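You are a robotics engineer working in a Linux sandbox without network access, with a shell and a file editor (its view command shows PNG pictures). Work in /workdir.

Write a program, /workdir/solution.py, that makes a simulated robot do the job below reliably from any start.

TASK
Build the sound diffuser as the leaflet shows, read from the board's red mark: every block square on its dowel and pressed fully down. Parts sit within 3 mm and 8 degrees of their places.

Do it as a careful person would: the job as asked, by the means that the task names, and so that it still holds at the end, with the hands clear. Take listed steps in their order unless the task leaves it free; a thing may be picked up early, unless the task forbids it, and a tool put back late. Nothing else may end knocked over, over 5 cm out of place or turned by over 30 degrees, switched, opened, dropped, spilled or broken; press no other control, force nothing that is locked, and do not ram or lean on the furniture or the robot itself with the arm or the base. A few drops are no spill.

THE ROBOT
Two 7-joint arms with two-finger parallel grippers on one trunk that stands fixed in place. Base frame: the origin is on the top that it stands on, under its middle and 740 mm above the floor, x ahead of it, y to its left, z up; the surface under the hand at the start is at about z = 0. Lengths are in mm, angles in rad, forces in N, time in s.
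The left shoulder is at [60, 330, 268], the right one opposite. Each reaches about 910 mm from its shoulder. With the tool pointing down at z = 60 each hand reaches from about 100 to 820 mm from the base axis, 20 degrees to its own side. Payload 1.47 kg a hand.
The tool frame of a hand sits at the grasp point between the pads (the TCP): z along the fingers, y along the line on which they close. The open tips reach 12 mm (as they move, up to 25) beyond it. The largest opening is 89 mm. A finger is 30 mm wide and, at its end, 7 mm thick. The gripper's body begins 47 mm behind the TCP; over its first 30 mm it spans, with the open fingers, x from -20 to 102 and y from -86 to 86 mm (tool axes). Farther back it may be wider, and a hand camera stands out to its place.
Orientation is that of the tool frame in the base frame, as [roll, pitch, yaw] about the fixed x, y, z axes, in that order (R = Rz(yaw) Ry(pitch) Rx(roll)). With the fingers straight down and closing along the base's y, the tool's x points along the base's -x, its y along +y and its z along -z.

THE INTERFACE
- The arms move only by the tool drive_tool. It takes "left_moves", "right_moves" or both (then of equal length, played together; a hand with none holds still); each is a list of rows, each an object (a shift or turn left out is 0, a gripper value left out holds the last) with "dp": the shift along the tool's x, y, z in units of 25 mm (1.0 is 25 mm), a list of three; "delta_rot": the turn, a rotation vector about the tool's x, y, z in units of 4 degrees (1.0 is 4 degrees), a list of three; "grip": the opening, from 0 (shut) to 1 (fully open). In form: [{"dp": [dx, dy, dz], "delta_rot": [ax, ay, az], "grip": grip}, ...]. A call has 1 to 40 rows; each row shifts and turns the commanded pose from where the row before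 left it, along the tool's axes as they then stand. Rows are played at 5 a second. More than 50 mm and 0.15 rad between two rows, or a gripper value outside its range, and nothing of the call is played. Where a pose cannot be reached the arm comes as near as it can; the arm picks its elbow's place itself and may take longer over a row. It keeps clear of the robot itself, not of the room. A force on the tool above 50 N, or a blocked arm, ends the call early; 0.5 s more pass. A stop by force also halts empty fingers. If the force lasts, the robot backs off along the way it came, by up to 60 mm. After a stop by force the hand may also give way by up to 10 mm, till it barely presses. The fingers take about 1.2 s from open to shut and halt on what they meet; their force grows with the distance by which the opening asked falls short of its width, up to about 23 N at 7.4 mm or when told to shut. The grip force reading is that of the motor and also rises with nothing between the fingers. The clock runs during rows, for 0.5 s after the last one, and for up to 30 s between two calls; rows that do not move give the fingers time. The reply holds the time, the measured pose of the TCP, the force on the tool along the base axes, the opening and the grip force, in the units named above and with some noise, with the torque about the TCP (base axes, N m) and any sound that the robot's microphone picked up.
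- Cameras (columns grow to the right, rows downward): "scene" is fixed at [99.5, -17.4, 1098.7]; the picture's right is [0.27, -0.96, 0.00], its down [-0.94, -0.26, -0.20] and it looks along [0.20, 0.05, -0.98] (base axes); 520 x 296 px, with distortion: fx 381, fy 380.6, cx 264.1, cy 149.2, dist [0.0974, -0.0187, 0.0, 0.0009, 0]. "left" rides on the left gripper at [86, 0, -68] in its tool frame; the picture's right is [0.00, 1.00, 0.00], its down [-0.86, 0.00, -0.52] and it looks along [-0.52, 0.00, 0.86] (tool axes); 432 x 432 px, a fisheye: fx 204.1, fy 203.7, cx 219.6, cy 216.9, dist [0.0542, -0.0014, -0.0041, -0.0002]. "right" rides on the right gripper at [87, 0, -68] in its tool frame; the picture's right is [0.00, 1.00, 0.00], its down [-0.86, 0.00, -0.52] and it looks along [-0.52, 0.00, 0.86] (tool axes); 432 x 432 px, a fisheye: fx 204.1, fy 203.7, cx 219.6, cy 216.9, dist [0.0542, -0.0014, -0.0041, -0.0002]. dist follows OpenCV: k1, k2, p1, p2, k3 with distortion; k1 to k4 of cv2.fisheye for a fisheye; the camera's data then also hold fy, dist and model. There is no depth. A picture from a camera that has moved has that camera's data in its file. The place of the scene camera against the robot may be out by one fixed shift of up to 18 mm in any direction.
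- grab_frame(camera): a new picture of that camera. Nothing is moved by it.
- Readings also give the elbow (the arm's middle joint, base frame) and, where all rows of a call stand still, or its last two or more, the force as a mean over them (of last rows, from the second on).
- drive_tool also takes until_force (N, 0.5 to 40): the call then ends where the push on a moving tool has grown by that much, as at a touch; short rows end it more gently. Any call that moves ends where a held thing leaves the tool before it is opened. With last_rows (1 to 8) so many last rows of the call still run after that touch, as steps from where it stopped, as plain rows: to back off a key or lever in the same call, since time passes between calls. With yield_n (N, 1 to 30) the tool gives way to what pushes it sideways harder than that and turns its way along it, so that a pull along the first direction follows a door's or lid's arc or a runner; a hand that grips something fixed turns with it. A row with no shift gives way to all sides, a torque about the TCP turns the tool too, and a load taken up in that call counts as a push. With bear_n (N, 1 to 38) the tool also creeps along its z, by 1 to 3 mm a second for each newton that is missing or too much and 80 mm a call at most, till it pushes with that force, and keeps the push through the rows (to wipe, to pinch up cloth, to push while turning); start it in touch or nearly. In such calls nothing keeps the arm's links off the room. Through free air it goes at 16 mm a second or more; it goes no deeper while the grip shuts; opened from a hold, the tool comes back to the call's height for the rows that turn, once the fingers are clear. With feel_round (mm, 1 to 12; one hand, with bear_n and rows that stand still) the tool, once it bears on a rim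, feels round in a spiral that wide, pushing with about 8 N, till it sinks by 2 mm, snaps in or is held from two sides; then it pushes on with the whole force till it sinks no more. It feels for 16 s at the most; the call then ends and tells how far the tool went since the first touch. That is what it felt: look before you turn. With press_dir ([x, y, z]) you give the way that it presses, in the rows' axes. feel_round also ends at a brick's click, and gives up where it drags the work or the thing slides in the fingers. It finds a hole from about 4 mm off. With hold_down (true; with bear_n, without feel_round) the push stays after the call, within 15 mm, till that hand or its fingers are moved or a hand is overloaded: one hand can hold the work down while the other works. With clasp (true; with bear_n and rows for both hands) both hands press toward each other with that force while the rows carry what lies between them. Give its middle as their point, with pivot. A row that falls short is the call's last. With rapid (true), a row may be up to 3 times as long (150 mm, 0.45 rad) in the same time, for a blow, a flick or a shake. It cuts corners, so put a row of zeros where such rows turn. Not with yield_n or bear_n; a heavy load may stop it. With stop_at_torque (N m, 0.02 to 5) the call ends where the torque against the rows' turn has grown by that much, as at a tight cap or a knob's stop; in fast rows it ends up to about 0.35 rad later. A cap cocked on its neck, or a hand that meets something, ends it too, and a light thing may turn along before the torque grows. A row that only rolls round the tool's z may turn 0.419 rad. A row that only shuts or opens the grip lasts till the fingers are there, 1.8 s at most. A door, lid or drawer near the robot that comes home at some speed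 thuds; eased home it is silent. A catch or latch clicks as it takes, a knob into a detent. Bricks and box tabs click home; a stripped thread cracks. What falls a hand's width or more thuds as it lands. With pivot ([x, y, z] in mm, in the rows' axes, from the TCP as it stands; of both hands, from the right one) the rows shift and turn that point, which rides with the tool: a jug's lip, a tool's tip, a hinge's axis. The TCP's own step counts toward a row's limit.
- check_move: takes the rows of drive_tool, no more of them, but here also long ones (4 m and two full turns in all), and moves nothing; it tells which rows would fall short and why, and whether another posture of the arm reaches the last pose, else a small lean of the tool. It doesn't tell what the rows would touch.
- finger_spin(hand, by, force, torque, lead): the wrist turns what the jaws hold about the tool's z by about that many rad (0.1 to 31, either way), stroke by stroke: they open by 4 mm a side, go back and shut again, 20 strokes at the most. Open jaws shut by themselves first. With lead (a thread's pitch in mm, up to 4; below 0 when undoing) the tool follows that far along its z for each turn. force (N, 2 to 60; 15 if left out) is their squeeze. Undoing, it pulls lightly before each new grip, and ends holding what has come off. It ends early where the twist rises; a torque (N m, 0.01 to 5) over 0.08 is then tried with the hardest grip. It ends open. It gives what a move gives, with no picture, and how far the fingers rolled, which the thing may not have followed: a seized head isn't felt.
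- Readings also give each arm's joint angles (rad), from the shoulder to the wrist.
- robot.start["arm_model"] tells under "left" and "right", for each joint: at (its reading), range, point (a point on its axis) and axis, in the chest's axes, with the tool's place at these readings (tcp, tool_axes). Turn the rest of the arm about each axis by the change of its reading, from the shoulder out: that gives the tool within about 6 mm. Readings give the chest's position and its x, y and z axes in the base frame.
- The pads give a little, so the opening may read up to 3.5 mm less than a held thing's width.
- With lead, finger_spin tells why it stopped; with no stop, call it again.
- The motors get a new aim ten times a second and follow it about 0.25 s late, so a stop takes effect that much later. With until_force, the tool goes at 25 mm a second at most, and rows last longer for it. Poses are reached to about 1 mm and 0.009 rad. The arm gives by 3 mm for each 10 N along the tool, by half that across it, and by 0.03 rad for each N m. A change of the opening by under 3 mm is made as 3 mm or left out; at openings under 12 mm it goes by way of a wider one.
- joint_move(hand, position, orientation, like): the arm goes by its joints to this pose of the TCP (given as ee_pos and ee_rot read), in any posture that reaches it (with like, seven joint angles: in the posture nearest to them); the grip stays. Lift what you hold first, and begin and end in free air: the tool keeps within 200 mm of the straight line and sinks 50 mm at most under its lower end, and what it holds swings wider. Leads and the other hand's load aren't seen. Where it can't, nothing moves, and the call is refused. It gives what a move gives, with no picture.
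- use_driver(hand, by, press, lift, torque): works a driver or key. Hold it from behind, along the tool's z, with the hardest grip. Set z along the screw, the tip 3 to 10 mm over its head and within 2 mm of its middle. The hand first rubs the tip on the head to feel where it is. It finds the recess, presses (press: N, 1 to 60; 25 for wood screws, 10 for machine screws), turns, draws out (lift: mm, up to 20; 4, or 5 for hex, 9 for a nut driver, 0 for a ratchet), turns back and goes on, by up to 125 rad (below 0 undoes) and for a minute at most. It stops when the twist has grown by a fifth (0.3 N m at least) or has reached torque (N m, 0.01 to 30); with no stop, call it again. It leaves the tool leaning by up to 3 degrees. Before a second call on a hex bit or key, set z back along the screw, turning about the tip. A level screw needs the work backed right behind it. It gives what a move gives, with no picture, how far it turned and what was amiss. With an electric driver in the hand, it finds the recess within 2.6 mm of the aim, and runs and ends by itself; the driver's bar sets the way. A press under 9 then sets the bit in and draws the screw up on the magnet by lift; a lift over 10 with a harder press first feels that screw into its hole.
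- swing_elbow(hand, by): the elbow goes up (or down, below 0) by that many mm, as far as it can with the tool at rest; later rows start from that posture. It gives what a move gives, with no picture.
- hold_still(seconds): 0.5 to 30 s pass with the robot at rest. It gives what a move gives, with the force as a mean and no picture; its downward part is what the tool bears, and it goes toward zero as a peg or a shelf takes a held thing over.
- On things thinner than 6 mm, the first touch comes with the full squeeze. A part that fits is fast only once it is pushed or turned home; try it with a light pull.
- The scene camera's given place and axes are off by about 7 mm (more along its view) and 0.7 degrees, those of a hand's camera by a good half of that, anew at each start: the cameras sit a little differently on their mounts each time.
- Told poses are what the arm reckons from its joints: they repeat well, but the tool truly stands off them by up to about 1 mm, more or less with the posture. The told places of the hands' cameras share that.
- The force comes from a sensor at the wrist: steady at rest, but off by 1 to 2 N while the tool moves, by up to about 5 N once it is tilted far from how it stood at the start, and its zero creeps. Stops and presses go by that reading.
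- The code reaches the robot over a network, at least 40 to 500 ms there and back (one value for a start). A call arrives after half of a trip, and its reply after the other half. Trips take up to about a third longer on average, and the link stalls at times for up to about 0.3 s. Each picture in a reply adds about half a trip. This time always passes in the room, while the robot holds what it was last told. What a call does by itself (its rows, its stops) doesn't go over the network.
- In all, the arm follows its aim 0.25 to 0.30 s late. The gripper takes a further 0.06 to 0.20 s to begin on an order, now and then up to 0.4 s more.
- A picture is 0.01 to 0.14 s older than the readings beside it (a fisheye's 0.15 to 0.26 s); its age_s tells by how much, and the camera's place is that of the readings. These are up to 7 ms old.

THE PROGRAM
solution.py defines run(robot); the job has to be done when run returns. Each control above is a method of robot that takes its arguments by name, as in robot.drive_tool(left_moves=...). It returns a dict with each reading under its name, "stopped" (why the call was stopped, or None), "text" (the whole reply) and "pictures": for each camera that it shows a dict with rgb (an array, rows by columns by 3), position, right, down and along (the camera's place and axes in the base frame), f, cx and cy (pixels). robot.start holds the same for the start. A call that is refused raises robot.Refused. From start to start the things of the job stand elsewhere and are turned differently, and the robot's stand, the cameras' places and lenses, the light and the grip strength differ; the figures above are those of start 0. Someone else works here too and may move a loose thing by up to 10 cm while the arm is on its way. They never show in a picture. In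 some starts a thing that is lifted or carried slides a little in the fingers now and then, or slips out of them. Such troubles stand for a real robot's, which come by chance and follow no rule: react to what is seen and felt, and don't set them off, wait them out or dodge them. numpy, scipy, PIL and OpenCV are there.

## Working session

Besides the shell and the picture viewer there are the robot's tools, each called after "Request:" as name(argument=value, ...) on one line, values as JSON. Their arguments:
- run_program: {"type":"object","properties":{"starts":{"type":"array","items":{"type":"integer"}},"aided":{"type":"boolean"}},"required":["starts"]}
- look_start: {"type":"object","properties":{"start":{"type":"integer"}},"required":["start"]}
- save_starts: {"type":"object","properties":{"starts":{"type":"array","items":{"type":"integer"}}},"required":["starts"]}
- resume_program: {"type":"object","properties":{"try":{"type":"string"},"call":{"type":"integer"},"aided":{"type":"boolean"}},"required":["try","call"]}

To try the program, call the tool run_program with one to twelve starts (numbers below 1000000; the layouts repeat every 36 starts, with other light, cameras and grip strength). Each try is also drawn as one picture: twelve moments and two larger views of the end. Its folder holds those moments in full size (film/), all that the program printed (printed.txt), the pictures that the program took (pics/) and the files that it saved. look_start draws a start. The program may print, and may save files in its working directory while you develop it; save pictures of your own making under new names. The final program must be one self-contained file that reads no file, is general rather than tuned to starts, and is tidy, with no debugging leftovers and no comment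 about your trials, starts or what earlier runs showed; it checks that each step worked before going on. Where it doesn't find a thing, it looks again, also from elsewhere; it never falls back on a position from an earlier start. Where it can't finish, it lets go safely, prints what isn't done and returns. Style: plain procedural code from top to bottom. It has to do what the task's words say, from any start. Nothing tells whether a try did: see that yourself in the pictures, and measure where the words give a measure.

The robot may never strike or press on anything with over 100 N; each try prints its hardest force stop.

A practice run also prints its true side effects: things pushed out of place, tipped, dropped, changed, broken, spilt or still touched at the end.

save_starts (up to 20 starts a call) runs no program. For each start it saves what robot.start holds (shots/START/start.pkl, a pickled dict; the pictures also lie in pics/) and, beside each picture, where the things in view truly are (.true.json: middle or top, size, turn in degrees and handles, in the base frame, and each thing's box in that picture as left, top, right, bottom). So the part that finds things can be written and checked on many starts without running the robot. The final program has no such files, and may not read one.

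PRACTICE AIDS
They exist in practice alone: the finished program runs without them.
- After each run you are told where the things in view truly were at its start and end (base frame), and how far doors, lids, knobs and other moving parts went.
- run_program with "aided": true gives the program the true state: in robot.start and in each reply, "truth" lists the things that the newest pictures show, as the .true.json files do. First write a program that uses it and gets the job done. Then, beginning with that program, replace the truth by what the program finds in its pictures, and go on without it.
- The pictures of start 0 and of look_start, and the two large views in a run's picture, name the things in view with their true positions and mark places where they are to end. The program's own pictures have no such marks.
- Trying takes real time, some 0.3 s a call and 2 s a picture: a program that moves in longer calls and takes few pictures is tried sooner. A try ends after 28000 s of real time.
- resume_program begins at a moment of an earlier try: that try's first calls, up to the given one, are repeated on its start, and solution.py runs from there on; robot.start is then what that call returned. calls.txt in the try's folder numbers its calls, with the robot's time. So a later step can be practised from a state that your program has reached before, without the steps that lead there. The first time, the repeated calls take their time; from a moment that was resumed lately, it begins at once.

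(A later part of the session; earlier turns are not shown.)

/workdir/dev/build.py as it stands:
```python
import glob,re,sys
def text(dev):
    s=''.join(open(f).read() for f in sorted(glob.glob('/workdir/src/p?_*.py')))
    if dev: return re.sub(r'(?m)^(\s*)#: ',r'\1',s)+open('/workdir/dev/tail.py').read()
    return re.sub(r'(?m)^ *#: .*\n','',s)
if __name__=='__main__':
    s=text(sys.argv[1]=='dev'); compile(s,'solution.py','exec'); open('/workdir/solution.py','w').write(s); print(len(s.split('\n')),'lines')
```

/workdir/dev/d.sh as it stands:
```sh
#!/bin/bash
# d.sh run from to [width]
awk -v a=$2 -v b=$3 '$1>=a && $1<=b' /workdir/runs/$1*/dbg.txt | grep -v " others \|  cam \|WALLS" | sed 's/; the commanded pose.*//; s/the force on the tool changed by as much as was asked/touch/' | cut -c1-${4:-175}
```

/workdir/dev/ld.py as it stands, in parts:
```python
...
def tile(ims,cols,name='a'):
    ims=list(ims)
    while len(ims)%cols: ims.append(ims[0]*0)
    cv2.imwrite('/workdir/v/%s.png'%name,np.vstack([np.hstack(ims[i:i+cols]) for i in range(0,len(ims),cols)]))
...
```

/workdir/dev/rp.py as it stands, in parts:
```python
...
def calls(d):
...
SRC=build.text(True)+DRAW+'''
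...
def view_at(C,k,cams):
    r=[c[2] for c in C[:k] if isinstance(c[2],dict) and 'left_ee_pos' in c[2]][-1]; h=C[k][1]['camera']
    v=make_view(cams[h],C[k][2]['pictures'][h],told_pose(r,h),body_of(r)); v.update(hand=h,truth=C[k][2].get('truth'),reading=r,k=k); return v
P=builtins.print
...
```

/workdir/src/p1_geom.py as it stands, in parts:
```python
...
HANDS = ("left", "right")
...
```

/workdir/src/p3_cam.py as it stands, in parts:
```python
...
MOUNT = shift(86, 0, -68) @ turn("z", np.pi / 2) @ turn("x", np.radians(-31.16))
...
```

Request:
run_program(starts=[38,41,48,63,55,47], aided=true)

```text
start 38: the program ran to its end; ended at 1222 s after 603 calls; force stops 0; side effects: none; picture: runs/020_start38/film.png
truly, at the start (base frame, mm): dowel board middle [343.0, -140.0, 16.0], turned -90.0 degrees; beige block middle [410.0, -300.0, 15.0], turned 13.0 degrees; beige block middle [484.0, -141.0, 15.0], turned 148.0 degrees; beige block middle [389.0, 253.0, 15.0], turned 101.0 degrees; beige block middle [196.0, -246.0, 15.0], turned 75.0 degrees; beige block middle [162.0, -103.0, 15.0], turned -154.0 degrees; teal block middle [393.0, 136.0, 28.0], turned -132.0 degrees; teal block middle [199.0, -449.0, 28.0], turned 118.0 degrees; teal block middle [194.0, -39.0, 28.0], turned 175.0 degrees; teal block middle [270.0, 54.0, 28.0], turned -116.0 degrees; teal block middle [275.0, 172.0, 28.0], turned 67.0 degrees; brown block middle [364.0, -409.0, 40.0], turned 167.0 degrees; brown block middle [161.0, 232.0, 40.0], turned 162.0 degrees; brown block middle [335.0, -317.0, 40.0], turned 141.0 degrees; brown block middle [119.0, -232.0, 40.0], turned -128.0 degrees; brown block middle [260.0, -425.0, 40.0], turned -5.0 degrees
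truly, at the end (base frame, mm): dowel board middle [342.0, -140.0, 16.0], turned -90.0 degrees; beige block middle [404.0, -102.0, 36.0], turned 0.0 degrees; beige block middle [290.0, -178.0, 36.0], turned 90.0 degrees; beige block middle [366.0, -140.0, 36.0], turned 0.0 degrees; beige block middle [366.0, -216.0, 36.0], turned 91.0 degrees; beige block middle [328.0, -64.0, 36.0], turned 180.0 degrees; teal block middle [404.0, -178.0, 49.0], turned -180.0 degrees; teal block middle [328.0, -216.0, 49.0], turned 90.0 degrees; teal block middle [366.0, -64.0, 49.0], turned -180.0 degrees; teal block middle [290.0, -102.0, 49.0], turned -90.0 degrees; teal block middle [328.0, -140.0, 49.0], turned 0.0 degrees; brown block middle [328.0, -102.0, 61.0], turned -89.0 degrees; brown block middle [290.0, -216.0, 61.0], turned -90.0 degrees; brown block middle [404.0, -64.0, 61.0], turned -180.0 degrees; brown block middle [366.0, -178.0, 61.0], turned 180.0 degrees; brown block middle [290.0, -140.0, 61.0], turned 0.0 degrees
[603] The diffuser is built: each block is pressed home on its dowel.
clock 1222 real 871

start 41: the program ran to its end; ended at 1082 s after 663 calls; force stops 0; side effects: none; picture: runs/020_start41/film.png
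truly, at the start (base frame, mm): dowel board middle [343.0, -340.0, 16.0], turned -90.0 degrees; beige block middle [123.0, -255.0, 15.0], turned -168.0 degrees; beige block middle [390.0, -763.0, 15.0], turned -127.0 degrees; beige block middle [434.0, 2.0, 15.0], turned -127.0 degrees; beige block middle [432.0, -546.0, 15.0], turned 158.0 degrees; beige block middle [280.0, -638.0, 15.0], turned 2.0 degrees; teal block middle [355.0, -119.0, 28.0], turned -118.0 degrees; teal block middle [178.0, -524.0, 28.0], turned 62.0 degrees; teal block middle [158.0, -435.0, 28.0], turned -141.0 degrees; teal block middle [259.0, -142.0, 28.0], turned 170.0 degrees; teal block middle [487.0, -461.0, 28.0], turned 139.0 degrees; brown block middle [50.0, -616.0, 40.0], turned 162.0 degrees; brown block middle [153.0, -92.0, 40.0], turned 31.0 degrees; brown block middle [93.0, -537.0, 40.0], turned -146.0 degrees; brown block middle [315.0, -526.0, 40.0], turned 91.0 degrees; brown block middle [280.0, -766.0, 40.0], turned 39.0 degrees
truly, at the end (base frame, mm): dowel board middle [342.0, -340.0, 16.0], turned -90.0 degrees; beige block middle [366.0, -416.0, 36.0], turned 0.0 degrees; beige block middle [366.0, -340.0, 36.0], turned -90.0 degrees; beige block middle [404.0, -302.0, 36.0], turned 180.0 degrees; beige block middle [328.0, -264.0, 36.0], turned 180.0 degrees; beige block middle [290.0, -378.0, 36.0], turned 89.0 degrees; teal block middle [290.0, -302.0, 49.0], turned 179.0 degrees; teal block middle [404.0, -378.0, 49.0], turned 90.0 degrees; teal block middle [328.0, -416.0, 49.0], turned -90.0 degrees; teal block middle [328.0, -340.0, 49.0], turned 89.0 degrees; teal block middle [366.0, -264.0, 49.0], turned 180.0 degrees; brown block middle [366.0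, -378.0, 61.0], turned -90.0 degrees; brown block middle [328.0, -302.0, 61.0], turned -90.0 degrees; brown block middle [290.0, -416.0, 61.0], turned -90.0 degrees; brown block middle [404.0, -264.0, 61.0], turned 180.0 degrees; brown block middle [290.0, -340.0, 61.0], turned 90.0 degrees
[161] Setback: the beige block didn't come up
[663] The diffuser is built: each block is pressed home on its dowel.
clock 1082 real 847

start 48: the program ran to its end; ended at 1265 s after 756 calls; force stops 0; side effects: none; picture: runs/020_start48/film.png
truly, at the start (base frame, mm): dowel board middle [391.0, 65.0, 16.0], turned -176.0 degrees; beige block middle [229.0, 250.0, 15.0], turned 27.0 degrees; beige block middle [335.0, -230.0, 15.0], turned 73.0 degrees; beige block middle [311.0, 430.0, 15.0], turned -131.0 degrees; beige block middle [523.0, -210.0, 15.0], turned 35.0 degrees; beige block middle [334.0, -297.0, 15.0], turned 18.0 degrees; teal block middle [196.0, 421.0, 28.0], turned -23.0 degrees; teal block middle [267.0, -214.0, 28.0], turned -159.0 degrees; teal block middle [78.0, 213.0, 28.0], turned 24.0 degrees; teal block middle [203.0, 123.0, 28.0], turned 88.0 degrees; teal block middle [126.0, -10.0, 28.0], turned 170.0 degrees; brown block middle [292.0, -126.0, 40.0], turned 12.0 degrees; brown block middle [483.0, 308.0, 40.0], turned -62.0 degrees; brown block middle [195.0, -150.0, 40.0], turned -57.0 degrees; brown block middle [228.0, -288.0, 40.0], turned 169.0 degrees; brown block middle [235.0, 44.0, 40.0], turned 2.0 degrees
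truly, at the end (base frame, mm): dowel board middle [391.0, 65.0, 16.0], turned -176.0 degrees; beige block middle [317.0, 35.0, 36.0], turned -176.0 degrees; beige block middle [433.0, 6.0, 36.0], turned 95.0 degrees; beige block middle [465.0, 85.0, 36.0], turned -175.0 degrees; beige block middle [349.0, 114.0, 36.0], turned 94.0 degrees; beige block middle [392.0, 41.0, 36.0], turned 94.0 degrees; teal block middle [358.0, 0.0, 49.0], turned -176.0 degrees; teal block middle [468.0, 47.0, 49.0], turned -85.0 degrees; teal block middle [314.0, 73.0, 49.0], turned -175.0 degrees; teal block middle [424.0, 120.0, 49.0], turned 95.0 degrees; teal block middle [389.0, 79.0, 49.0], turned -176.0 degrees; brown block middle [471.0, 9.0, 61.0], turned 4.0 degrees; brown block middle [387.0, 117.0, 61.0], turned -86.0 degrees; brown block middle [355.0, 38.0, 61.0], turned 5.0 degrees; brown block middle [311.0, 111.0, 61.0], turned -175.0 degrees; brown block middle [427.0, 82.0, 61.0], turned 4.0 degrees
[106] Setback: the beige block isn't where it was
[253] Setback: no block that is due can be taken
[756] The diffuser is built: each block is pressed home on its dowel.
clock 1265 real 951

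start 63: the program ran to its end; ended at 2060 s after 1006 calls; force stops 0; side effects: none; picture: runs/020_start63/film.png
truly, at the start (base frame, mm): dowel board middle [345.0, -40.0, 16.0], turned -86.0 degrees; beige block middle [487.0, -140.0, 15.0], turned -160.0 degrees; beige block middle [398.0, -441.0, 15.0], turned -148.0 degrees; beige block middle [294.0, 253.0, 15.0], turned 86.0 degrees; beige block middle [392.0, -364.0, 15.0], turned 164.0 degrees; beige block middle [162.0, -329.0, 15.0], turned -44.0 degrees; teal block middle [443.0, 274.0, 28.0], turned -95.0 degrees; teal block middle [182.0, -151.0, 28.0], turned 26.0 degrees; teal block middle [245.0, 368.0, 28.0], turned 19.0 degrees; teal block middle [397.0, 353.0, 28.0], turned 180.0 degrees; teal block middle [214.0, 255.0, 28.0], turned 105.0 degrees; brown block middle [353.0, -250.0, 40.0], turned 171.0 degrees; brown block middle [384.0, 202.0, 40.0], turned -97.0 degrees; brown block middle [477.0, -238.0, 40.0], turned 81.0 degrees; brown block middle [148.0, 2.0, 40.0], turned -60.0 degrees; brown block middle [179.0, -70.0, 40.0], turned -58.0 degrees
truly, at the end (base frame, mm): dowel board middle [345.0, -40.0, 16.0], turned -86.0 degrees; beige block middle [325.0, 35.0, 36.0], turned -85.0 degrees; beige block middle [296.0, -81.0, 36.0], turned 94.0 degrees; beige block middle [374.0, -114.0, 36.0], turned -176.0 degrees; teal block middle [363.0, 38.0, 49.0], turned -86.0 degrees; teal block middle [331.0, -41.0, 49.0], turned 4.0 degrees; teal block middle [409.0, -73.0, 49.0], turned -86.0 degrees; teal block middle [290.0, -6.0, 49.0], turned 94.0 degrees; teal block middle [336.0, -117.0, 49.0], turned 94.0 degrees; brown block middle [371.0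, -76.0, 61.0], turned -175.0 degrees; brown block middle [401.0, 41.0, 61.0], turned -86.0 degrees; brown block middle [299.0, -119.0, 61.0], turned 95.0 degrees; brown block middle [328.0, -3.0, 61.0], turned 4.0 degrees; brown block middle [293.0, -44.0, 61.0], turned -86.0 degrees; grey block middle [334.0, -79.0, 74.0], turned 4.0 degrees; grey block middle [287.0, 32.0, 74.0], turned 94.0 degrees
[98] Setback: the beige block isn't where it was
[145] note: not taken beige False
[145] note: not taken beige False
[183] Setback: there is no free way for the beige block
[287] note: not taken beige False
[299] Setback: the beige block didn't come up
[383] Setback: the hand met something over the board
[417] Setback: there is no room to set the beige block down
[431] Setback: the right arm stopped on its way: stopped (right hand): the held thing left the tool; the commanded pose is now the
[888] Setback: the right hand stopped on its way up
[1006] The diffuser is built: each block is pressed home on its dowel.
clock 2059 real 1437

start 55: the program ran to its end; ended at 1382 s after 791 calls; force stops 0; side effects: none; picture: runs/020_start55/film.png
truly, at the start (base frame, mm): dowel board middle [274.0, 114.0, 16.0], turned 167.0 degrees; beige block middle [515.0, 362.0, 15.0], turned -176.0 degrees; beige block middle [449.0, 36.0, 15.0], turned -79.0 degrees; beige block middle [493.0, 490.0, 15.0], turned 62.0 degrees; beige block middle [444.0, -79.0, 15.0], turned 93.0 degrees; beige block middle [285.0, -273.0, 15.0], turned 100.0 degrees; teal block middle [164.0, 380.0, 28.0], turned 9.0 degrees; teal block middle [456.0, -256.0, 28.0], turned -30.0 degrees; teal block middle [225.0, 432.0, 28.0], turned 12.0 degrees; teal block middle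 [302.0, 467.0, 28.0], turned 22.0 degrees; teal block middle [444.0, 376.0, 28.0], turned 27.0 degrees; brown block middle [544.0, -160.0, 40.0], turned -128.0 degrees; brown block middle [394.0, 479.0, 40.0], turned -157.0 degrees; brown block middle [175.0, -54.0, 40.0], turned -82.0 degrees; brown block middle [214.0, -163.0, 40.0], turned -137.0 degrees; brown block middle [478.0, -194.0, 40.0], turned 80.0 degrees
truly, at the end (base frame, mm): dowel board middle [274.0, 114.0, 16.0], turned 166.0 degrees; beige block middle [194.0, 109.0, 36.0], turned 76.0 degrees; beige block middle [351.0, 110.0, 36.0], turned -103.0 degrees; beige block middle [296.0, 45.0, 36.0], turned -14.0 degrees; beige block middle [249.0, 174.0, 36.0], turned 77.0 degrees; beige block middle [268.0, 91.0, 36.0], turned 77.0 degrees; teal block middle [203.0, 146.0, 49.0], turned 166.0 degrees; teal block middle [277.0, 128.0, 49.0], turned 76.0 degrees; teal block middle [222.0, 63.0, 49.0], turned -14.0 degrees; teal block middle [323.0, 156.0, 49.0], turned -103.0 degrees; teal block middle [342.0, 73.0, 49.0], turned -13.0 degrees; brown block middle [212.0, 183.0, 61.0], turned -104.0 degrees; brown block middle [286.0, 165.0, 61.0], turned 167.0 degrees; brown block middle [314.0, 119.0, 61.0], turned -14.0 degrees; brown block middle [333.0, 36.0, 61.0], turned -104.0 degrees; brown block middle [231.0, 100.0, 61.0], turned 166.0 degrees
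[328] Setback: the left arm stopped on its way: stopped (left hand): the held thing left the tool; the commanded pose is now the m
[405] Setback: the left hand stopped on its way up
[791] The diffuser is built: each block is pressed home on its dowel.
clock 1382 real 1060

start 47: the program ran to its end; ended at 1212 s after 611 calls; force stops 0; side effects: none; picture: runs/020_start47/film.png
truly, at the start (base frame, mm): dowel board middle [324.0, 54.0, 16.0], turned -90.0 degrees; beige block middle [425.0, 260.0, 15.0], turned 32.0 degrees; beige block middle [467.0, -265.0, 15.0], turned 129.0 degrees; beige block middle [332.0, 262.0, 15.0], turned -14.0 degrees; beige block middle [216.0, -213.0, 15.0], turned 80.0 degrees; beige block middle [407.0, -133.0, 15.0], turned -126.0 degrees; teal block middle [258.0, -382.0, 28.0], turned 102.0 degrees; teal block middle [263.0, 238.0, 28.0], turned 117.0 degrees; teal block middle [350.0, 325.0, 28.0], turned -126.0 degrees; teal block middle [213.0, 435.0, 28.0], turned 68.0 degrees; brown block middle [203.0, -105.0, 40.0], turned 169.0 degrees; brown block middle [51.0, 206.0, 40.0], turned -173.0 degrees; brown block middle [140.0, -47.0, 40.0], turned 131.0 degrees; brown block middle [378.0, -322.0, 40.0], turned 138.0 degrees; brown block middle [279.0, -129.0, 40.0], turned -11.0 degrees; grey block middle [171.0, 118.0, 53.0], turned 3.0 degrees
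truly, at the end (base frame, mm): dowel board middle [324.0, 54.0, 16.0], turned -90.0 degrees; beige block middle [310.0, 130.0, 36.0], turned 1.0 degrees; beige block middle [348.0, 54.0, 36.0], turned -179.0 degrees; beige block middle [348.0, -22.0, 36.0], turned -90.0 degrees; beige block middle [386.0, 93.0, 36.0], turned 90.0 degrees; beige block middle [272.0, 16.0, 36.0], turned -89.0 degrees; teal block middle [310.0, -22.0, 49.0], turned 90.0 degrees; teal block middle [310.0, 54.0, 49.0], turned 90.0 degrees; teal block middle [348.0, 130.0, 49.0], turned 90.0 degrees; teal block middle [272.0, 92.0, 49.0], turned -179.0 degrees; teal block middle [386.0, 17.0, 49.0], turned 0.0 degrees; brown block middle [310.0, 92.0, 61.0], turned -180.0 degrees; brown block middle [272.0, -22.0, 61.0], turned 180.0 degrees; brown block middle [272.0, 54.0, 61.0], turned -180.0 degrees; brown block middle [348.0, 16.0, 61.0], turned -179.0 degrees; brown block middle [386.0, 131.0, 61.0], turned 0.0 degrees
[611] The diffuser is built: each block is pressed home on its dowel.
clock 1212 real 883
```

```bash
cd /workdir/dev; ./d.sh 020_start63 140 440 | grep -v " travel \|text: every row" | cut -c1-190 | grep -v "text: stopped in row\|text: heard" | head -120
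```

```text
144 p38 284s GUESS grey [473.21 151.24 54.37] [0.05 -0.02 1.00] 0.31
144 p38 284s FALLEN 4 [476.59 149.43 53.45] [-0.00 -0.00 1.00] 0.46 0.15 0.01 None
144 p38 284s FALLEN 4 [476.57 149.44 53.45] [-0.00 -0.00 1.00] 0.46 0.15 0.01 None
144 p38 284s PLAN beige [294.66 253.68 15.00] right 0.00 [-0.00 -0.00 19.27] cost 1.36 to 10 [368.37 -38.17 36.19]
145 p38 289s NO ROUTE right [-0.42 -0.58 0.02 2.13 0.01 1.59 -0.01] [1.19 0.60 -0.00 1.38 0.00 1.17 -1.88]
145 p38 289s PRINT note: not taken beige False
145 p38 289s PLAN beige [294.66 253.68 15.00] right 12.00 [-2.97 0.00 21.86] cost 2.16 to 10 [368.37 -38.17 36.19]
145 p38 289s NO ROUTE right [-0.42 -0.58 0.02 2.13 0.01 1.59 -0.01] [1.25 0.55 0.01 1.47 -0.24 1.09 1.45]
145 p38 289s PRINT note: not taken beige False
145 p38 289s PLAN beige [294.66 253.68 15.00] left 0.00 [0.00 -0.00 19.27] cost 2.38 to 10 [368.37 -38.17 36.19]
149 p39 306s refit beige [293.86 253.32] d [-0.80 -0.36] 0.64 support 0.91 54 true [-0.31 0.16 -0.00]
150 p39 312s move left [293.86 253.32 69.27] err [-0.36 0.68 -0.57] [-0.00 -0.03 -0.22] F (0.20 0.40 -0.20) False
152 p40 314s refit beige [293.53 253.54] d [-0.33 0.22] -0.42 support 0.78 54 true [-0.50 0.51 -0.00]
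153 p40 317s move left [293.53 253.54 34.27] err [-0.23 0.16 -0.27] [-0.00 -0.03 0.20] F (-0.10 0.10 -0.30) False
154 p40 319s closed 36.90 (-0.30 0.10 0.10)
155 p40 321s move left [293.30 253.70 40.20] err [0.40 0.00 -0.10] [0.00 0.00 -0.00] F (-0.10 -0.30 -0.70) False
156 p40 324s move left [293.70 253.70 184.21] err [-0.40 -0.20 -0.51] [-0.00 0.00 0.11] F (0.30 -0.10 -1.00) False
159 p41 328s grip d [0.41 0.92 -0.86] [0.00 -0.19 0.01] cert 0.27 (0.94 54) False
159 p41 328s board d [-0.24 -0.99 0.52] -0.07 0.93 true block [0.62 1.36 -1.37] board [0.83 0.89 4.79]
160 p41 334s move left [368.73 -38.83 94.04] err [-0.43 -1.07 -0.74] [-0.17 0.19 0.14] F (0.10 0.20 -0.60) False
162 p42 336s grip d [0.26 0.14 -0.15] [-0.00 0.74 0.02] cert 0.26 (0.85 54) False
162 p42 336s board d [-0.86 -0.16 -0.07] 0.10 0.93 true block [0.58 1.81 -1.01] board [0.90 1.73 4.87]
163 p42 341s move left [368.28 -38.59 50.84] err [0.12 -0.21 5.66] [-0.16 0.08 -0.49] F (0.20 0.30 0.70) True
163 p42 341s INSERT beige 0 off [0.22 0.11 1.66] [-0.16 0.08 -0.49] (30.00 11.00)
165 p42 344s move left [368.30 -38.90 84.00] err [0.10 0.50 -0.10] [0.01 -0.11 -0.00] F (0.20 -0.20 -0.20) False
167 p43 346s board d [-0.09 0.54 -0.13] 0.01 0.86 true block None board [0.72 1.75 4.97]
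167 p43 346s SEATED beige snaps 0 [0.12 -0.31 1.83] -0.57 (1.00 54) true [-1.74 -0.02 -0.49]
169 p43 353s move left [360.27 -31.03 51.87] err [6.73 -7.17 23.93] [-0.40 -0.03 0.11] F (-0.70 1.20 1.20) True
169 p43 353s PRESSED 36 1 [-0.19 1.11 -0.07]
170 p43 355s move left [367.00 -38.20 172.46] err [0.10 -1.20 -0.46] [0.32 0.32 -0.05] F (0.20 0.10 -0.20) False
170 p43 355s PLAN beige [441.94 -367.81 15.00] right 0.00 [-0.00 0.00 19.27] cost 3.86 to 12 [294.24 -82.46 36.51]
176 p44 367s refit beige [442.56 -367.34] d [0.62 0.48] -0.90 support 0.83 54 true [-0.01 -0.56 0.00]
177 p44 373s move right [442.56 -367.34 69.27] err [-0.06 0.44 -0.27] [0.05 -0.07 0.14] F (-0.10 -0.40 0.20) False
179 p45 374s refit beige [443.04 -367.79] d [0.48 -0.45] 0.14 support 0.93 54 true [-0.67 -0.42 0.00]
180 p45 378s move right [443.04 -367.79 34.27] err [-0.94 -0.21 -0.37] [0.05 -0.07 -0.00] F (-0.50 -0.50 -0.10) False
181 p45 379s closed 36.90 (-0.20 -0.70 0.10)
182 p45 381s move right [442.10 -367.50 40.40] err [0.30 0.10 -0.40] [-0.00 -0.00 0.00] F (0.10 -0.50 -0.10) False
183 p45 384s move right [442.40 -367.40 184.44] err [-0.40 -0.30 0.56] [-0.00 -0.00 0.00] F (0.30 -0.50 -0.10) False
183 p45 384s NO ROUTE right [-0.05 -0.24 -0.05 2.42 -0.01 0.95 -2.28] [0.81 -0.39 -0.00 2.55 -0.00 0.98 -0.83]
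183 p45 384s PRINT Setback: there is no free way for the beige block
185 p45 390s NO ROUTE right [-0.05 -0.24 -0.05 2.42 -0.01 0.95 -2.28] [0.95 -0.73 -0.51 2.31 -0.33 1.50 -2.04]
185 p45 390s NO ROUTE right [-0.05 -0.24 -0.05 2.42 -0.01 0.95 -2.28] [0.93 -0.64 0.00 2.34 0.00 1.44 -1.68]
210 p53 440s STOCK 8 board [344.65 -40.08] -85.82 placed 3 blocks 19 clutter 32767
210 p53 440s     ((beige 161 -328 0.29) (teal 244 368 0.62) (teal 181 -150 0.62) (teal 444 274 0.60) (teal 214 255 0.52) (teal 397 353 0.43) (brown 476 -238 0.56) (brown 384 2
215 p54 453s grip d [0.22 0.47 -0.76] [0.00 0.69 0.01] cert 0.11 (0.81 54) False
216 p54 462s move right [275.88 160.22 29.63] err [-0.38 0.18 4.77] [-0.03 -0.18 -0.13] F (-0.40 -0.60 0.70) True
218 p54 467s move right [274.80 161.50 170.99] err [0.80 -1.10 0.21] [-0.00 -0.00 0.00] F (0.40 -0.50 -0.10) False
250 p64 522s STOCK 10 board [344.52 -40.20] -85.86 placed 3 blocks 20 clutter 29277
250 p64 522s     ((beige 275 160 0.35) (beige 161 -328 0.31) (teal 244 368 0.63) (teal 444 274 0.59) (teal 181 -150 0.58) (teal 214 255 0.53) (teal 397 353 0.52) (brown 476 -2
250 p64 522s PLAN beige [275.38 161.00 15.00] left 0.00 [0.00 -0.00 19.27] cost 0.13 to 12 [295.40 -81.86 35.99]
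254 p65 531s refit beige [275.24 160.30] d [-0.15 -0.70] -0.68 support 0.94 54 true [0.43 0.60 -0.00]
255 p65 537s move left [275.24 160.30 69.27] err [-0.24 0.20 -0.17] [0.02 0.17 0.43] F (-0.30 -0.40 -0.40) False
257 p66 538s refit beige [274.75 159.64] d [-0.49 -0.65] 0.80 support 0.63 54 true [0.16 1.37 0.00]
258 p66 541s move left [274.75 159.64 34.27] err [-0.45 0.16 0.33] [-0.11 0.15 0.09] F (-0.30 -0.60 -0.30) False
259 p66 543s closed 36.90 (-0.40 -0.40 -0.20)
260 p66 546s move left [274.20 159.90 40.80] err [0.70 -0.60 -0.10] [-0.00 -0.00 0.00] F (0.00 -0.30 -0.60) False
261 p66 548s move left [274.90 159.30 184.85] err [-0.90 0.20 -0.45] [-0.03 -0.29 0.17] F (0.00 -0.30 -0.70) False
264 p67 553s grip d [0.35 0.85 -0.74] [0.00 -1.03 0.01] cert 0.12 (0.80 54) False
264 p67 553s board d [0.25 -0.64 0.45] -0.09 0.95 true block [-0.20 1.36 -0.24] board [-0.30 0.82 5.06]
265 p67 560s move left [294.24 -81.66 75.48] err [-0.54 -1.44 0.02] [-0.04 0.34 0.06] F (-0.10 -0.30 -0.50) False
267 p68 561s grip d [0.42 0.16 -0.54] [0.00 -0.09 -0.00] cert 0.32 (0.93 54) False
267 p68 561s board d [-0.17 -0.34 0.33] -0.04 0.95 true block [0.30 0.92 -1.00] board [-0.55 1.15 4.73]
268 p68 564s move left [293.59 -81.84 51.26] err [0.31 -0.46 13.14] [-0.07 -0.26 0.10] F (0.20 -0.20 -0.80) True
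268 p68 564s INSERT beige 0 off [0.28 -0.48 9.14] [-0.07 -0.26 0.10] (11.00)
269 p68 567s bear 9 [-0.50 0.17 7.79] F (0.70 -0.70 7.60) (0.04 0.00 -0.01)
269 p68 567s INSERT beige 0 off [-0.03 -0.66 1.34] [-0.05 -0.48 0.10] (11.00)
271 p68 570s move left [293.50 -82.20 84.12] err [-1.00 1.70 -5.22] [0.17 0.18 -0.05] F (0.00 -0.30 -0.20) False
272 p68 572s move left [293.50 -82.20 84.12] err [-0.10 0.40 -0.52] [-0.22 -0.13 -0.01] F (-0.20 -0.50 -0.30) False
274 p69 573s board d [-0.27 0.66 -0.23] -0.02 0.94 true block None board [-0.73 1.14 4.94]
274 p69 573s SEATED beige snaps 0 [-0.21 -0.18 1.45] -0.10 (0.85 54) true [-0.73 -0.72 -0.46]
276 p69 581s move left [289.32 -73.38 51.89] err [4.88 -9.12 23.91] [-0.25 0.27 -0.12] F (-0.60 1.40 2.70) True
276 p69 581s PRESSED 36 1 [-0.44 0.28 -0.09]
277 p69 583s move left [294.20 -82.50 172.69] err [0.20 -0.60 -0.79] [0.54 -0.19 0.01] F (0.00 -0.50 -0.80) False
277 p69 583s PLAN beige [161.45 -328.32 15.00] right 35.00 [-0.00 -26.19 19.49] cost 14.65 to None [275.00 160.00 15.00]
283 p70 594s refit beige [161.73 -328.65] d [0.28 -0.33] -1.50 support 0.83 54 true [-0.36 -0.07 0.25]
284 p70 599s move right [180.26 -347.15 69.49] err [0.14 0.25 30.31] [-0.06 -0.10 0.14] F (0.10 -0.60 0.00) False
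286 p71 600s refit beige [161.67 -328.06] d [-0.06 0.58] -0.21 support 0.85 46 true [-0.74 -0.43 0.51]
287 p71 602s move right [180.13 -346.64 34.49] err [0.27 -0.26 65.41] [-0.14 -0.18 0.35] F (0.10 -0.50 -0.10) False
287 p71 602s PRINT note: not taken beige False
288 p71 604s move right [180.40 -346.90 175.42] err [-0.30 0.00 -0.32] [-0.04 -0.04 -0.00] F (-0.20 -0.80 -0.30) False
288 p71 604s PLAN beige [161.67 -328.06 15.00] right 35.00 [26.19 0.00 19.49] cost 14.26 to None [275.00 160.00 15.00]
292 p72 609s refit beige [162.83 -328.88] d [1.16 -0.82] 0.57 support 0.78 54 true [0.55 0.50 -0.38]
293 p72 615s move right [181.22 -310.23 69.49] err [0.68 -0.37 0.21] [0.16 0.34 0.08] F (-0.30 -0.60 0.20) False
295 p73 617s refit beige [161.44 -330.07] d [-1.39 -1.19] -1.18 support 0.74 39 true [-0.95 0.35 0.66]
296 p73 620s move right [180.21 -311.81 34.49] err [-0.51 -0.39 0.11] [0.02 -0.13 0.01] F (-0.20 -0.40 -0.20) False
297 p73 622s closed 37.20 (-0.40 -0.70 0.20)
298 p73 625s move right [179.80 -311.90 40.50] err [-0.40 -0.10 -1.00] [-0.00 -0.00 -0.00] F (-0.20 -1.10 -1.10) True
299 p73 626s PRINT Setback: the beige block didn't come up
302 p73 632s move right [179.50 -311.90 175.45] err [0.00 0.10 -131.85] [0.00 -0.00 -0.00] F (-0.20 -0.90 -0.20) False
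333 p83 684s STOCK 10 board [344.70 -40.01] -85.87 placed 4 blocks 19 clutter 36796
333 p83 684s     ((beige 162 -327 0.31) (teal 213 255 0.60) (teal 181 -150 0.59) (teal 244 368 0.59) (teal 443 274 0.55) (teal 397 353 0.55) (brown 148 2 0.59) (brown 351 -249
346 p87 720s GUESS grey [472.01 151.75 53.38] [0.07 -0.05 1.00] 0.33
346 p87 720s FALLEN 4 [476.49 149.14 53.18] [-0.00 0.00 1.00] 0.46 0.15 0.02 None
346 p87 720s FALLEN 4 [476.35 149.18 53.13] [-0.00 0.00 1.00] 0.46 0.15 0.02 None
346 p87 720s PLAN beige [162.39 -327.60 15.00] left 25.00 [28.03 0.00 19.34] cost 14.41 to None [170.00 130.00 15.00]
350 p88 728s refit beige [162.56 -328.94] d [0.18 -1.34] -0.36 support 0.81 54 true [-0.87 0.38 0.41]
351 p88 734s move left [183.05 -309.80 69.34] err [-0.25 -0.10 -0.24] [0.03 0.00 -0.15] F (-0.40 -0.20 -0.10) False
353 p89 735s refit beige [161.84 -330.09] d [-0.72 -1.15] 0.66 support 0.78 41 true [-2.06 0.74 0.96]
354 p89 738s move left [182.10 -310.72 34.34] err [0.30 -0.28 -0.24] [-0.04 0.01 0.19] F (-0.20 -0.20 -0.20) False
355 p89 740s closed 36.90 (-0.30 -0.30 -0.20)
356 p89 742s move left [182.40 -311.10 40.10] err [-0.30 0.30 -1.00] [0.08 -0.08 0.00] F (-0.10 -0.30 -1.40) False
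357 p89 745s move left [182.10 -310.80 184.17] err [-0.20 0.10 0.83] [0.00 -0.00 -0.00] F (0.00 -0.10 -0.20) False
363 p90 754s grip d [3.55 -0.49 3.57] [0.12 14.35 -0.27] cert 0.14 (0.76 54) True
364 p90 763s move left [201.32 131.75 27.58] err [0.38 0.15 6.02] [-0.35 -0.07 0.02] F (-0.20 -0.40 -0.10) True
366 p90 767s move left [201.70 131.90 175.62] err [-0.30 0.10 0.58] [0.05 -0.11 0.08] F (-0.20 -0.80 -0.60) False
366 p90 767s PLAN beige [170.40 130.04 16.99] right 0.36 [0.00 0.00 19.27] cost 0.50 to 18 [374.11 -114.08 36.16]
372 p91 777s refit beige [172.44 128.55] d [2.04 -1.48] -0.20 support 0.91 54 true [0.33 1.49 -1.98]
373 p91 782s move right [172.40 128.89 71.27] err [0.50 -0.39 -0.47] [-0.03 0.04 0.24] F (-0.10 -0.70 -0.40) False
375 p92 784s refit beige [172.44 128.70] d [0.00 0.15] -0.30 support 0.63 54 true [0.34 1.34 -1.98]
376 p92 787s move right [172.42 128.82 36.27] err [0.38 0.48 0.23] [-0.03 0.04 0.02] F (0.10 -0.20 -0.10) False
377 p92 789s closed 37.20 (0.10 -0.20 0.00)
378 p92 791s move right [172.80 129.40 42.80] err [0.10 -0.10 -1.20] [-0.00 0.00 -0.00] F (-0.20 -0.30 -0.20) False
379 p92 794s move right [172.90 129.30 184.87] err [-0.90 -0.20 0.23] [-0.00 0.00 -0.00] F (-0.10 -0.40 -0.30) False
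382 p93 798s grip d [-13.80 2.02 -9.39] [0.00 3.23 0.64] cert 0.10 (0.52 54) True
382 p93 798s board d [-0.02 -0.80 0.62] -0.06 0.75 true block [-14.29 2.00 -15.28] board [-0.36 0.78 4.72]
383 p93 805s move right [388.58 -111.69 66.38] err [-0.58 1.19 6.02] [0.13 -0.64 0.15] F (0.10 -0.30 0.10) True
383 p93 805s PRINT Setback: the hand met something over the board
385 p93 810s move right [387.80 -110.70 174.86] err [0.60 -0.80 0.14] [-0.20 0.16 0.01] F (0.10 -0.60 -0.20) False
416 p103 864s STOCK 10 board [344.79 -40.17] -85.93 placed 4 blocks 19 clutter 35729
416 p103 864s     ((teal 244 368 0.61) (teal 444 274 0.61) (teal 181 -150 0.57) (teal 214 255 0.55) (teal 398 353 0.50) (brown 476 -239 0.53) (brown 384 201 0.50) (brown 147 1
```

```bash
cd /workdir/dev; ./d.sh 020_start63 280 299 260 | grep "text:" ; ./d.sh 020_start63 416 520 150 | grep -v " travel \|text: every row\| move " | grep -v "text: stopped in row\|text: heard" | head -40; echo; ./d.sh 020_start41 150 215 160 | grep -v " travel \|text: every row" | head -40
```

```text
281 p69 592s   text: every row is in reach
290 p71 607s   text: every row is in reach
298 p73 625s   text: stopped in row 5 (right hand): touch
416 p103 864s STOCK 10 board [344.79 -40.17] -85.93 placed 4 blocks 19 clutter 35729
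416 p103 864s     ((teal 244 368 0.61) (teal 444 274 0.61) (teal 181 -150 0.57) (teal 214 255 0.55) (teal 398 353 0.50) (brown 476 -239 0.53) (brown 3
417 p103 871s PRINT Setback: there is no room to set the beige block down
431 p107 895s PRINT Setback: the right arm stopped on its way: stopped (right hand): the held thing left the tool
464 p117 951s STOCK 10 board [344.55 -39.89] -85.88 placed 4 blocks 20 clutter 30659
464 p117 951s     ((beige 388 -297 0.28) (teal 213 255 0.59) (teal 244 368 0.59) (teal 181 -150 0.57) (teal 397 354 0.57) (teal 443 274 0.50) (brown 1
464 p117 951s PLAN beige [388.01 -297.25 15.00] right 0.00 [0.00 -0.00 19.27] cost 0.49 to 18 [373.94 -113.97 36.74]
469 p118 963s refit beige [387.48 -297.54] d [-0.53 -0.29] -0.80 support 0.91 54 true [-0.75 1.40 -0.00]
472 p119 970s refit beige [387.28 -297.13] d [-0.20 0.41] 0.93 support 0.87 54 true [-1.18 1.53 -0.00]
474 p119 975s closed 36.90 (-0.10 -0.60 0.00)
479 p120 984s grip d [0.77 0.45 0.10] [-0.00 0.43 0.04] cert 0.18 (0.85 54) False
479 p120 984s board d [-0.70 0.18 -0.97] -0.05 0.86 true block [-0.09 0.31 -1.20] board [-0.38 1.11 5.73]
482 p121 992s grip d [0.40 0.19 -0.32] [0.00 -0.40 0.02] cert 0.30 (0.94 54) False
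482 p121 992s board d [0.02 0.17 0.89] -0.06 0.86 true block [0.16 1.20 -0.92] board [-0.52 1.12 4.83]
483 p121 995s INSERT beige 0 off [0.60 0.50 9.65] [-0.16 0.20 -0.11] (11.00)
484 p121 997s bear 9 [-0.23 0.16 7.80] F (-0.10 -0.90 7.60) (0.03 0.05 0.02)
484 p121 997s INSERT beige 0 off [0.39 0.32 1.85] [-0.15 0.02 -0.06] (11.00)
489 p122 1004s board d [-0.33 0.85 -0.16] 0.14 0.84 true block None board [-0.99 1.06 4.99]
489 p122 1004s SEATED beige snaps 0 [-0.14 -0.61 1.94] -0.10 (0.98 54) true [-0.71 0.84 -0.49]
491 p122 1011s PRESSED 36 1 [0.59 -0.29 -0.47]
492 p122 1014s PLAN teal [443.81 274.51 27.50] left 0.00 [0.00 0.00 31.77] cost 0.41 to 2 [362.33 38.44 49.01]
497 p123 1023s refit teal [443.18 273.33] d [-0.63 -1.18] -1.19 support 1.00 64 true [0.22 0.66 0.50]
500 p124 1029s refit teal [442.88 272.92] d [-0.31 -0.41] -0.02 support 1.00 64 true [-0.03 1.08 0.50]
502 p124 1034s closed 36.90 (-0.30 -0.20 0.10)
507 p125 1043s grip d [-0.00 0.89 -0.13] [0.00 0.41 0.07] cert 0.46 (0.89 64) False
507 p125 1043s board d [0.92 -1.34 0.34] 0.04 0.83 true block [-1.02 1.12 -0.22] board [-0.22 0.41 4.65]
510 p126 1050s grip d [0.14 0.09 -0.04] [-0.00 -0.14 0.02] cert 0.47 (0.95 64) False
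510 p126 1050s board d [-0.10 -0.70 -0.17] 0.10 0.78 true block [-0.17 1.06 0.14] board [-0.38 1.10 4.82]
511 p126 1054s INSERT teal 0 off [0.02 0.19 1.09] [0.03 -0.04 -0.36] (30.00 11.00)
515 p127 1060s board d [-0.06 -0.14 0.13] -0.05 0.82 true block None board [-0.40 1.04 4.69]
515 p127 1060s SEATED teal snaps 0 [0.18 0.11 0.96] -0.38 (0.81 64) true [-0.02 -1.50 -0.69]
517 p127 1066s PRESSED 36 1 [0.12 -0.49 -0.57]
518 p127 1068s PLAN teal [397.36 354.03 27.50] left 0.00 [0.00 0.00 31.77] cost 0.16 to 4 [290.00 -7.01 49.31]

150 p34 236s move right [291.10 -377.60 171.23] err [0.90 -0.30 0.97] [0.00 -0.00 0.00] F (0.60 -0.20 -0.20) False
150 p34 236s PLAN beige [123.38 -255.47 15.00] right 25.00 [28.03 0.00 19.34] cost 14.65 to None [185.00 -680.00 15.00]
154 p35 240s refit beige [123.86 -255.10] d [0.48 0.37] -0.55 support 0.96 51 true [0.75 0.27 -0.35]
155 p35 245s move right [151.39 -249.82 69.34] err [-0.99 -0.08 -0.44] [-0.20 0.06 0.51] F (0.10 -0.20 0.60) False
157 p36 246s refit beige [122.67 -255.05] d [-1.19 0.05] 0.22 support 0.93 41 true [-0.31 -0.01 0.14]
158 p36 248s move right [150.18 -249.67 34.34] err [0.12 -0.63 0.26] [-0.20 0.06 -0.22] F (0.30 0.00 0.70) False
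159 p36 250s closed 37.20 (0.20 -0.10 1.00)
160 p36 252s   text: stopped in row 5 (right hand): touch
160 p36 252s move right [150.40 -250.20 40.70] err [0.40 0.30 -1.20] [-0.00 -0.00 0.00] F (0.10 0.30 0.30) True
161 p36 253s PRINT Setback: the beige block didn't come up
163 p36 257s move right [150.80 -249.90 175.25] err [-0.40 -0.30 0.95] [0.55 -0.07 -0.13] F (0.30 0.40 0.80) False
201 p48 309s STOCK 12 board [342.60 -340.82] -89.90 placed 4 blocks 20 clutter 33961
201 p48 309s     ((beige 128 -254 0.30) (teal 178 -524 0.55) (teal 158 -435 0.51) (teal 259 -141 0.50) (teal 356 -118 0.49) (teal 487 -462 0.45) (brown 48 -617 
201 p48 309s PLAN beige [128.57 -254.70 15.00] right 35.00 [26.19 -0.00 19.49] cost 15.70 to None [245.00 -635.00 15.00]
205 p49 318s refit beige [128.99 -254.09] d [0.43 0.62] 0.04 support 1.00 32 true [-0.79 -0.24 -0.56]
206 p49 323s move right [154.87 -250.05 69.49] err [-0.67 -0.55 -0.59] [-0.31 -0.04 -0.14] F (0.30 0.00 0.20) False
208 p50 324s refit beige [129.00 -254.07] d [0.01 0.01] 0.31 support 0.91 32 true [-0.80 -0.23 -0.56]
209 p50 326s move right [154.85 -249.90 34.49] err [0.45 0.10 0.11] [0.26 0.05 0.07] F (0.30 0.50 0.30) False
210 p50 328s closed 36.80 (0.20 0.40 0.50)
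211 p50 330s move right [155.20 -249.80 40.60] err [0.00 0.20 0.40] [0.07 -0.11 0.02] F (0.50 0.00 0.50) False
212 p50 333s move right [155.20 -249.60 184.73] err [-0.40 -0.50 0.37] [-0.28 0.24 -0.12] F (0.00 0.00 0.40) False
215 p51 337s grip d [0.70 0.15 -0.77] [0.00 0.35 -0.00] cert 0.24 (0.91 32) False
```

```bash
cd /workdir/runs; for d in 020_*; do echo $d; grep -A14 "PLAN.*\(2[0-9]\.[0-9]* -\?0.00\|0.00 -\?2[0-9]\.[0-9]*\) [0-9.]*\] cost" $d/dbg.txt | grep "PLAN\|grip d\|PRINT" | cut -c1-150; grep " grip d" $d/dbg.txt | grep "True$" | cut -c1-120; grep INSPECT $d/dbg.txt | awk '{printf "%s:%s/%s ", substr($6,1,2),$8,$9} END {print ""}'; done
```

```text
020_start38
be:0.78/50 be:0.69/65 be:1.00/6 be:0.82/68 be:0.81/58 te:0.82/89 te:0.80/90 te:0.64/11 te:0.61/77 te:0.91/110 br:0.79/222 br:0.75/88 br:0.80/161 br:0.78/92 br:0.84/258 gr:0.82/284 gr:0.75/126 gr:0.80/195 gr:0.89/114 gr:0.80/310 
020_start41
150 p34 236s PLAN beige [123.38 -255.47 15.00] right 25.00 [28.03 0.00 19.34] cost 14.65 to None [185.00 -680.00 15.00]
161 p36 253s PRINT Setback: the beige block didn't come up
201 p48 309s PLAN beige [128.57 -254.70 15.00] right 35.00 [26.19 -0.00 19.49] cost 15.70 to None [245.00 -635.00 15.00]
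215 p51 337s grip d [0.70 0.15 -0.77] [0.00 0.35 -0.00] cert 0.24 (0.91 32) False
560 p115 911s grip d [-0.11 -0.16 -0.20] [0.50 0.24 -0.35] cert 0.37 (0.83 86) True
be:0.59/37 be:0.82/60 be:1.00/3 be:0.78/68 be:0.53/45 te:0.88/86 te:0.72/108 te:0.86/7 te:0.64/90 te:0.81/96 br:0.80/231 br:0.70/79 br:0.77/154 br:0.81/85 br:0.79/232 gr:0.76/254 gr:0.78/113 gr:0.71/190 gr:0.82/105 gr:0.84/263 
020_start47
280 p57 559s PLAN teal [86.63 416.45 27.50] left 25.00 [24.03 0.00 31.84] cost 9.77 to None [350.00 265.00 27.50]
296 p60 588s grip d [-0.62 0.45 -0.74] [-0.00 0.17 0.05] cert 0.47 (0.86 64) False
52 p15 92s grip d [0.30 0.60 -0.49] [-0.02 0.80 0.52] cert 0.15 (0.80 54) True
533 p104 1056s grip d [0.21 0.13 -0.19] [0.63 -0.14 -0.62] cert 0.37 (0.87 86) True
be:0.96/46 be:0.86/49 be:0.00/0 be:0.91/55 be:0.76/45 te:0.81/91 te:0.68/87 te:0.70/20 te:0.71/78 te:0.76/104 br:0.82/204 br:0.72/78 br:0.78/165 br:0.67/87 br:0.78/195 gr:0.90/226 gr:0.90/102 gr:0.89/195 gr:0.94/117 gr:0.93/221 
020_start48
700 p149 1166s grip d [-0.57 0.63 0.45] [0.25 1.18 -0.60] cert 0.34 (0.73 86) True
be:0.73/45 be:0.76/50 be:0.50/2 be:0.85/55 be:0.73/45 te:0.82/99 te:0.58/111 te:0.50/2 te:0.63/81 te:0.87/103 br:0.85/210 br:0.60/93 br:0.76/159 br:0.71/90 br:0.91/211 gr:0.81/216 gr:0.67/130 gr:0.84/195 gr:0.72/134 gr:0.81/227 
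020_start55
305 p65 540s PLAN teal [163.47 380.87 27.50] left 0.00 [22.00 0.00 27.77] cost 15.88 to None [275.00 -65.00 27.50]
be:0.85/47 be:0.80/51 be:0.00/0 be:0.93/54 be:0.80/46 te:0.77/98 te:0.78/79 te:0.00/3 te:0.67/73 te:0.90/99 br:0.77/190 br:0.79/73 br:0.90/134 br:0.80/66 br:0.88/193 gr:0.81/220 gr:0.88/86 gr:0.88/162 gr:0.76/88 gr:0.79/219 
020_start63
277 p69 583s PLAN beige [161.45 -328.32 15.00] right 35.00 [-0.00 -26.19 19.49] cost 14.65 to None [275.00 160.00 15.00]
287 p71 602s PRINT note: not taken beige False
288 p71 604s PLAN beige [161.67 -328.06 15.00] right 35.00 [26.19 0.00 19.49] cost 14.26 to None [275.00 160.00 15.00]
299 p73 626s PRINT Setback: the beige block didn't come up
346 p87 720s PLAN beige [162.39 -327.60 15.00] left 25.00 [28.03 0.00 19.34] cost 14.41 to None [170.00 130.00 15.00]
363 p90 754s grip d [3.55 -0.49 3.57] [0.12 14.35 -0.27] cert 0.14 (0.76 54) True
382 p93 798s grip d [-13.80 2.02 -9.39] [0.00 3.23 0.64] cert 0.10 (0.52 54) True
837 p186 1720s grip d [0.29 0.25 -0.19] [0.02 -0.27 -0.39] cert 0.42 (0.80 86) True
959 p210 1960s grip d [0.27 0.73 -0.22] [0.22 -0.43 -0.56] cert 0.46 (0.81 62) True
be:0.84/51 be:0.73/45 be:0.72/18 be:0.82/67 be:0.85/53 te:0.82/84 te:0.82/85 te:0.84/63 te:0.67/54 te:0.78/82 br:0.79/167 br:0.76/126 br:0.77/198 br:0.69/113 br:0.85/175 gr:0.88/271 gr:0.80/192 gr:0.80/191 gr:0.77/195 gr:0.93/243 
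```

```bash
cd /workdir/dev; grep -n "DRAW" -A22 ld.py | head -50
```

```text
15:DRAW='''
16-np.set_printoptions(precision=2,suppress=True,linewidth=200)
17-def body_of(r):
18-    return np.vstack([s for h in HANDS for s in arm_shapes(h,r[h+'_joint angles'])+[moved(told_pose(r,h),gripper_shape(r[h+'_opening']))]])
19-def views_of(log):
20-    cams={h:dict(mount=MOUNT,zoom=1.) for h in HANDS}
21-    return cams,[make_view(cams[h],p,told_pose(r,h),body_of(r)) for h,p,r,*_ in log]
22-def draw(v,things,k=2):
23-    im=v['lens']['rgb'][...,::-1].copy(); im[...,0][v['open']<.5]=160
24-    im=cv2.resize(im,None,fx=k,fy=k,interpolation=cv2.INTER_CUBIC)
25-    for t in things:
26-        P,n,o,c=measure_edges(v,t,things,2)
27-        for u,oo,cc in zip((project(v,P)+.5)*k-.5,o,c):
28-            cv2.circle(im,(int(u[0]*8),int(u[1]*8)),5,(0,255,0) if abs(oo)<1 and cc>4 else (255,0,255),-1,cv2.LINE_AA,3)
29-    return im
30-def tile(ims,cols,name='a'):
31-    ims=list(ims)
32-    while len(ims)%cols: ims.append(ims[0]*0)
33-    cv2.imwrite('/workdir/v/%s.png'%name,np.vstack([np.hstack(ims[i:i+cols]) for i in range(0,len(ims),cols)]))
34-'''
```

```bash
cd /workdir/dev; cat > q13.py <<'E'
from rp import *
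exec(SRC)
C=calls('020_start63')
cams={h:dict(mount=MOUNT,zoom=1.) for h in HANDS}
ims=[]
for k in (264,363,382,479):
    v=view_at(C,k,cams); im=v['lens']['rgb'][...,::-1][170:370,120:320]
    ims.append(cv2.resize(im,None,fx=2.2,fy=2.2,interpolation=cv2.INTER_CUBIC))
tile(ims,2)
for k in (298,): P(C[k][2]['text'])
E
python3 q13.py
```

```text
clock: 624.6
left_ee_pos: [269.5, 544.7, 380.3]
left_ee_rot: [-3.14, -0.002, 0.799]
left_contact_force: [0.1, -0.2, -0.8]
left_wrist_torque: [0.04, 0.0, 0.0]
left_opening: 0.0
left_finger_force: 22.0
left_joint angles: [-0.77, -0.581, -0.017, 2.129, -0.012, 1.592, 0.014]
left_elbow: [-25.0, 249.1, 542.0]
right_ee_pos: [179.4, -312.0, 39.5]
right_ee_rot: [3.14, 0.609, 0.764]
right_contact_force: [-0.2, -1.1, -1.1]
right_wrist_torque: [0.1, 0.01, -0.05]
right_opening: 37.2
right_finger_force: 27.2
right_joint angles: [0.433, -0.262, 0.019, 2.976, -0.204, 1.021, -0.154]
right_elbow: [36.9, -339.9, 565.1]
right joints allow a turn about the tool's z of: [3.316, -2.443]
chest position: [0.1, -0.0, 268.0]
chest axes: [[1.0, 0.0, 0.0], [0.0, 1.0, 0.0], [0.0, 0.0, 1.0]]
stopped in row 5 (right hand): the force on the tool changed by as much as was asked; the commanded pose now lies on the row's line, as far along as the tool got
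```

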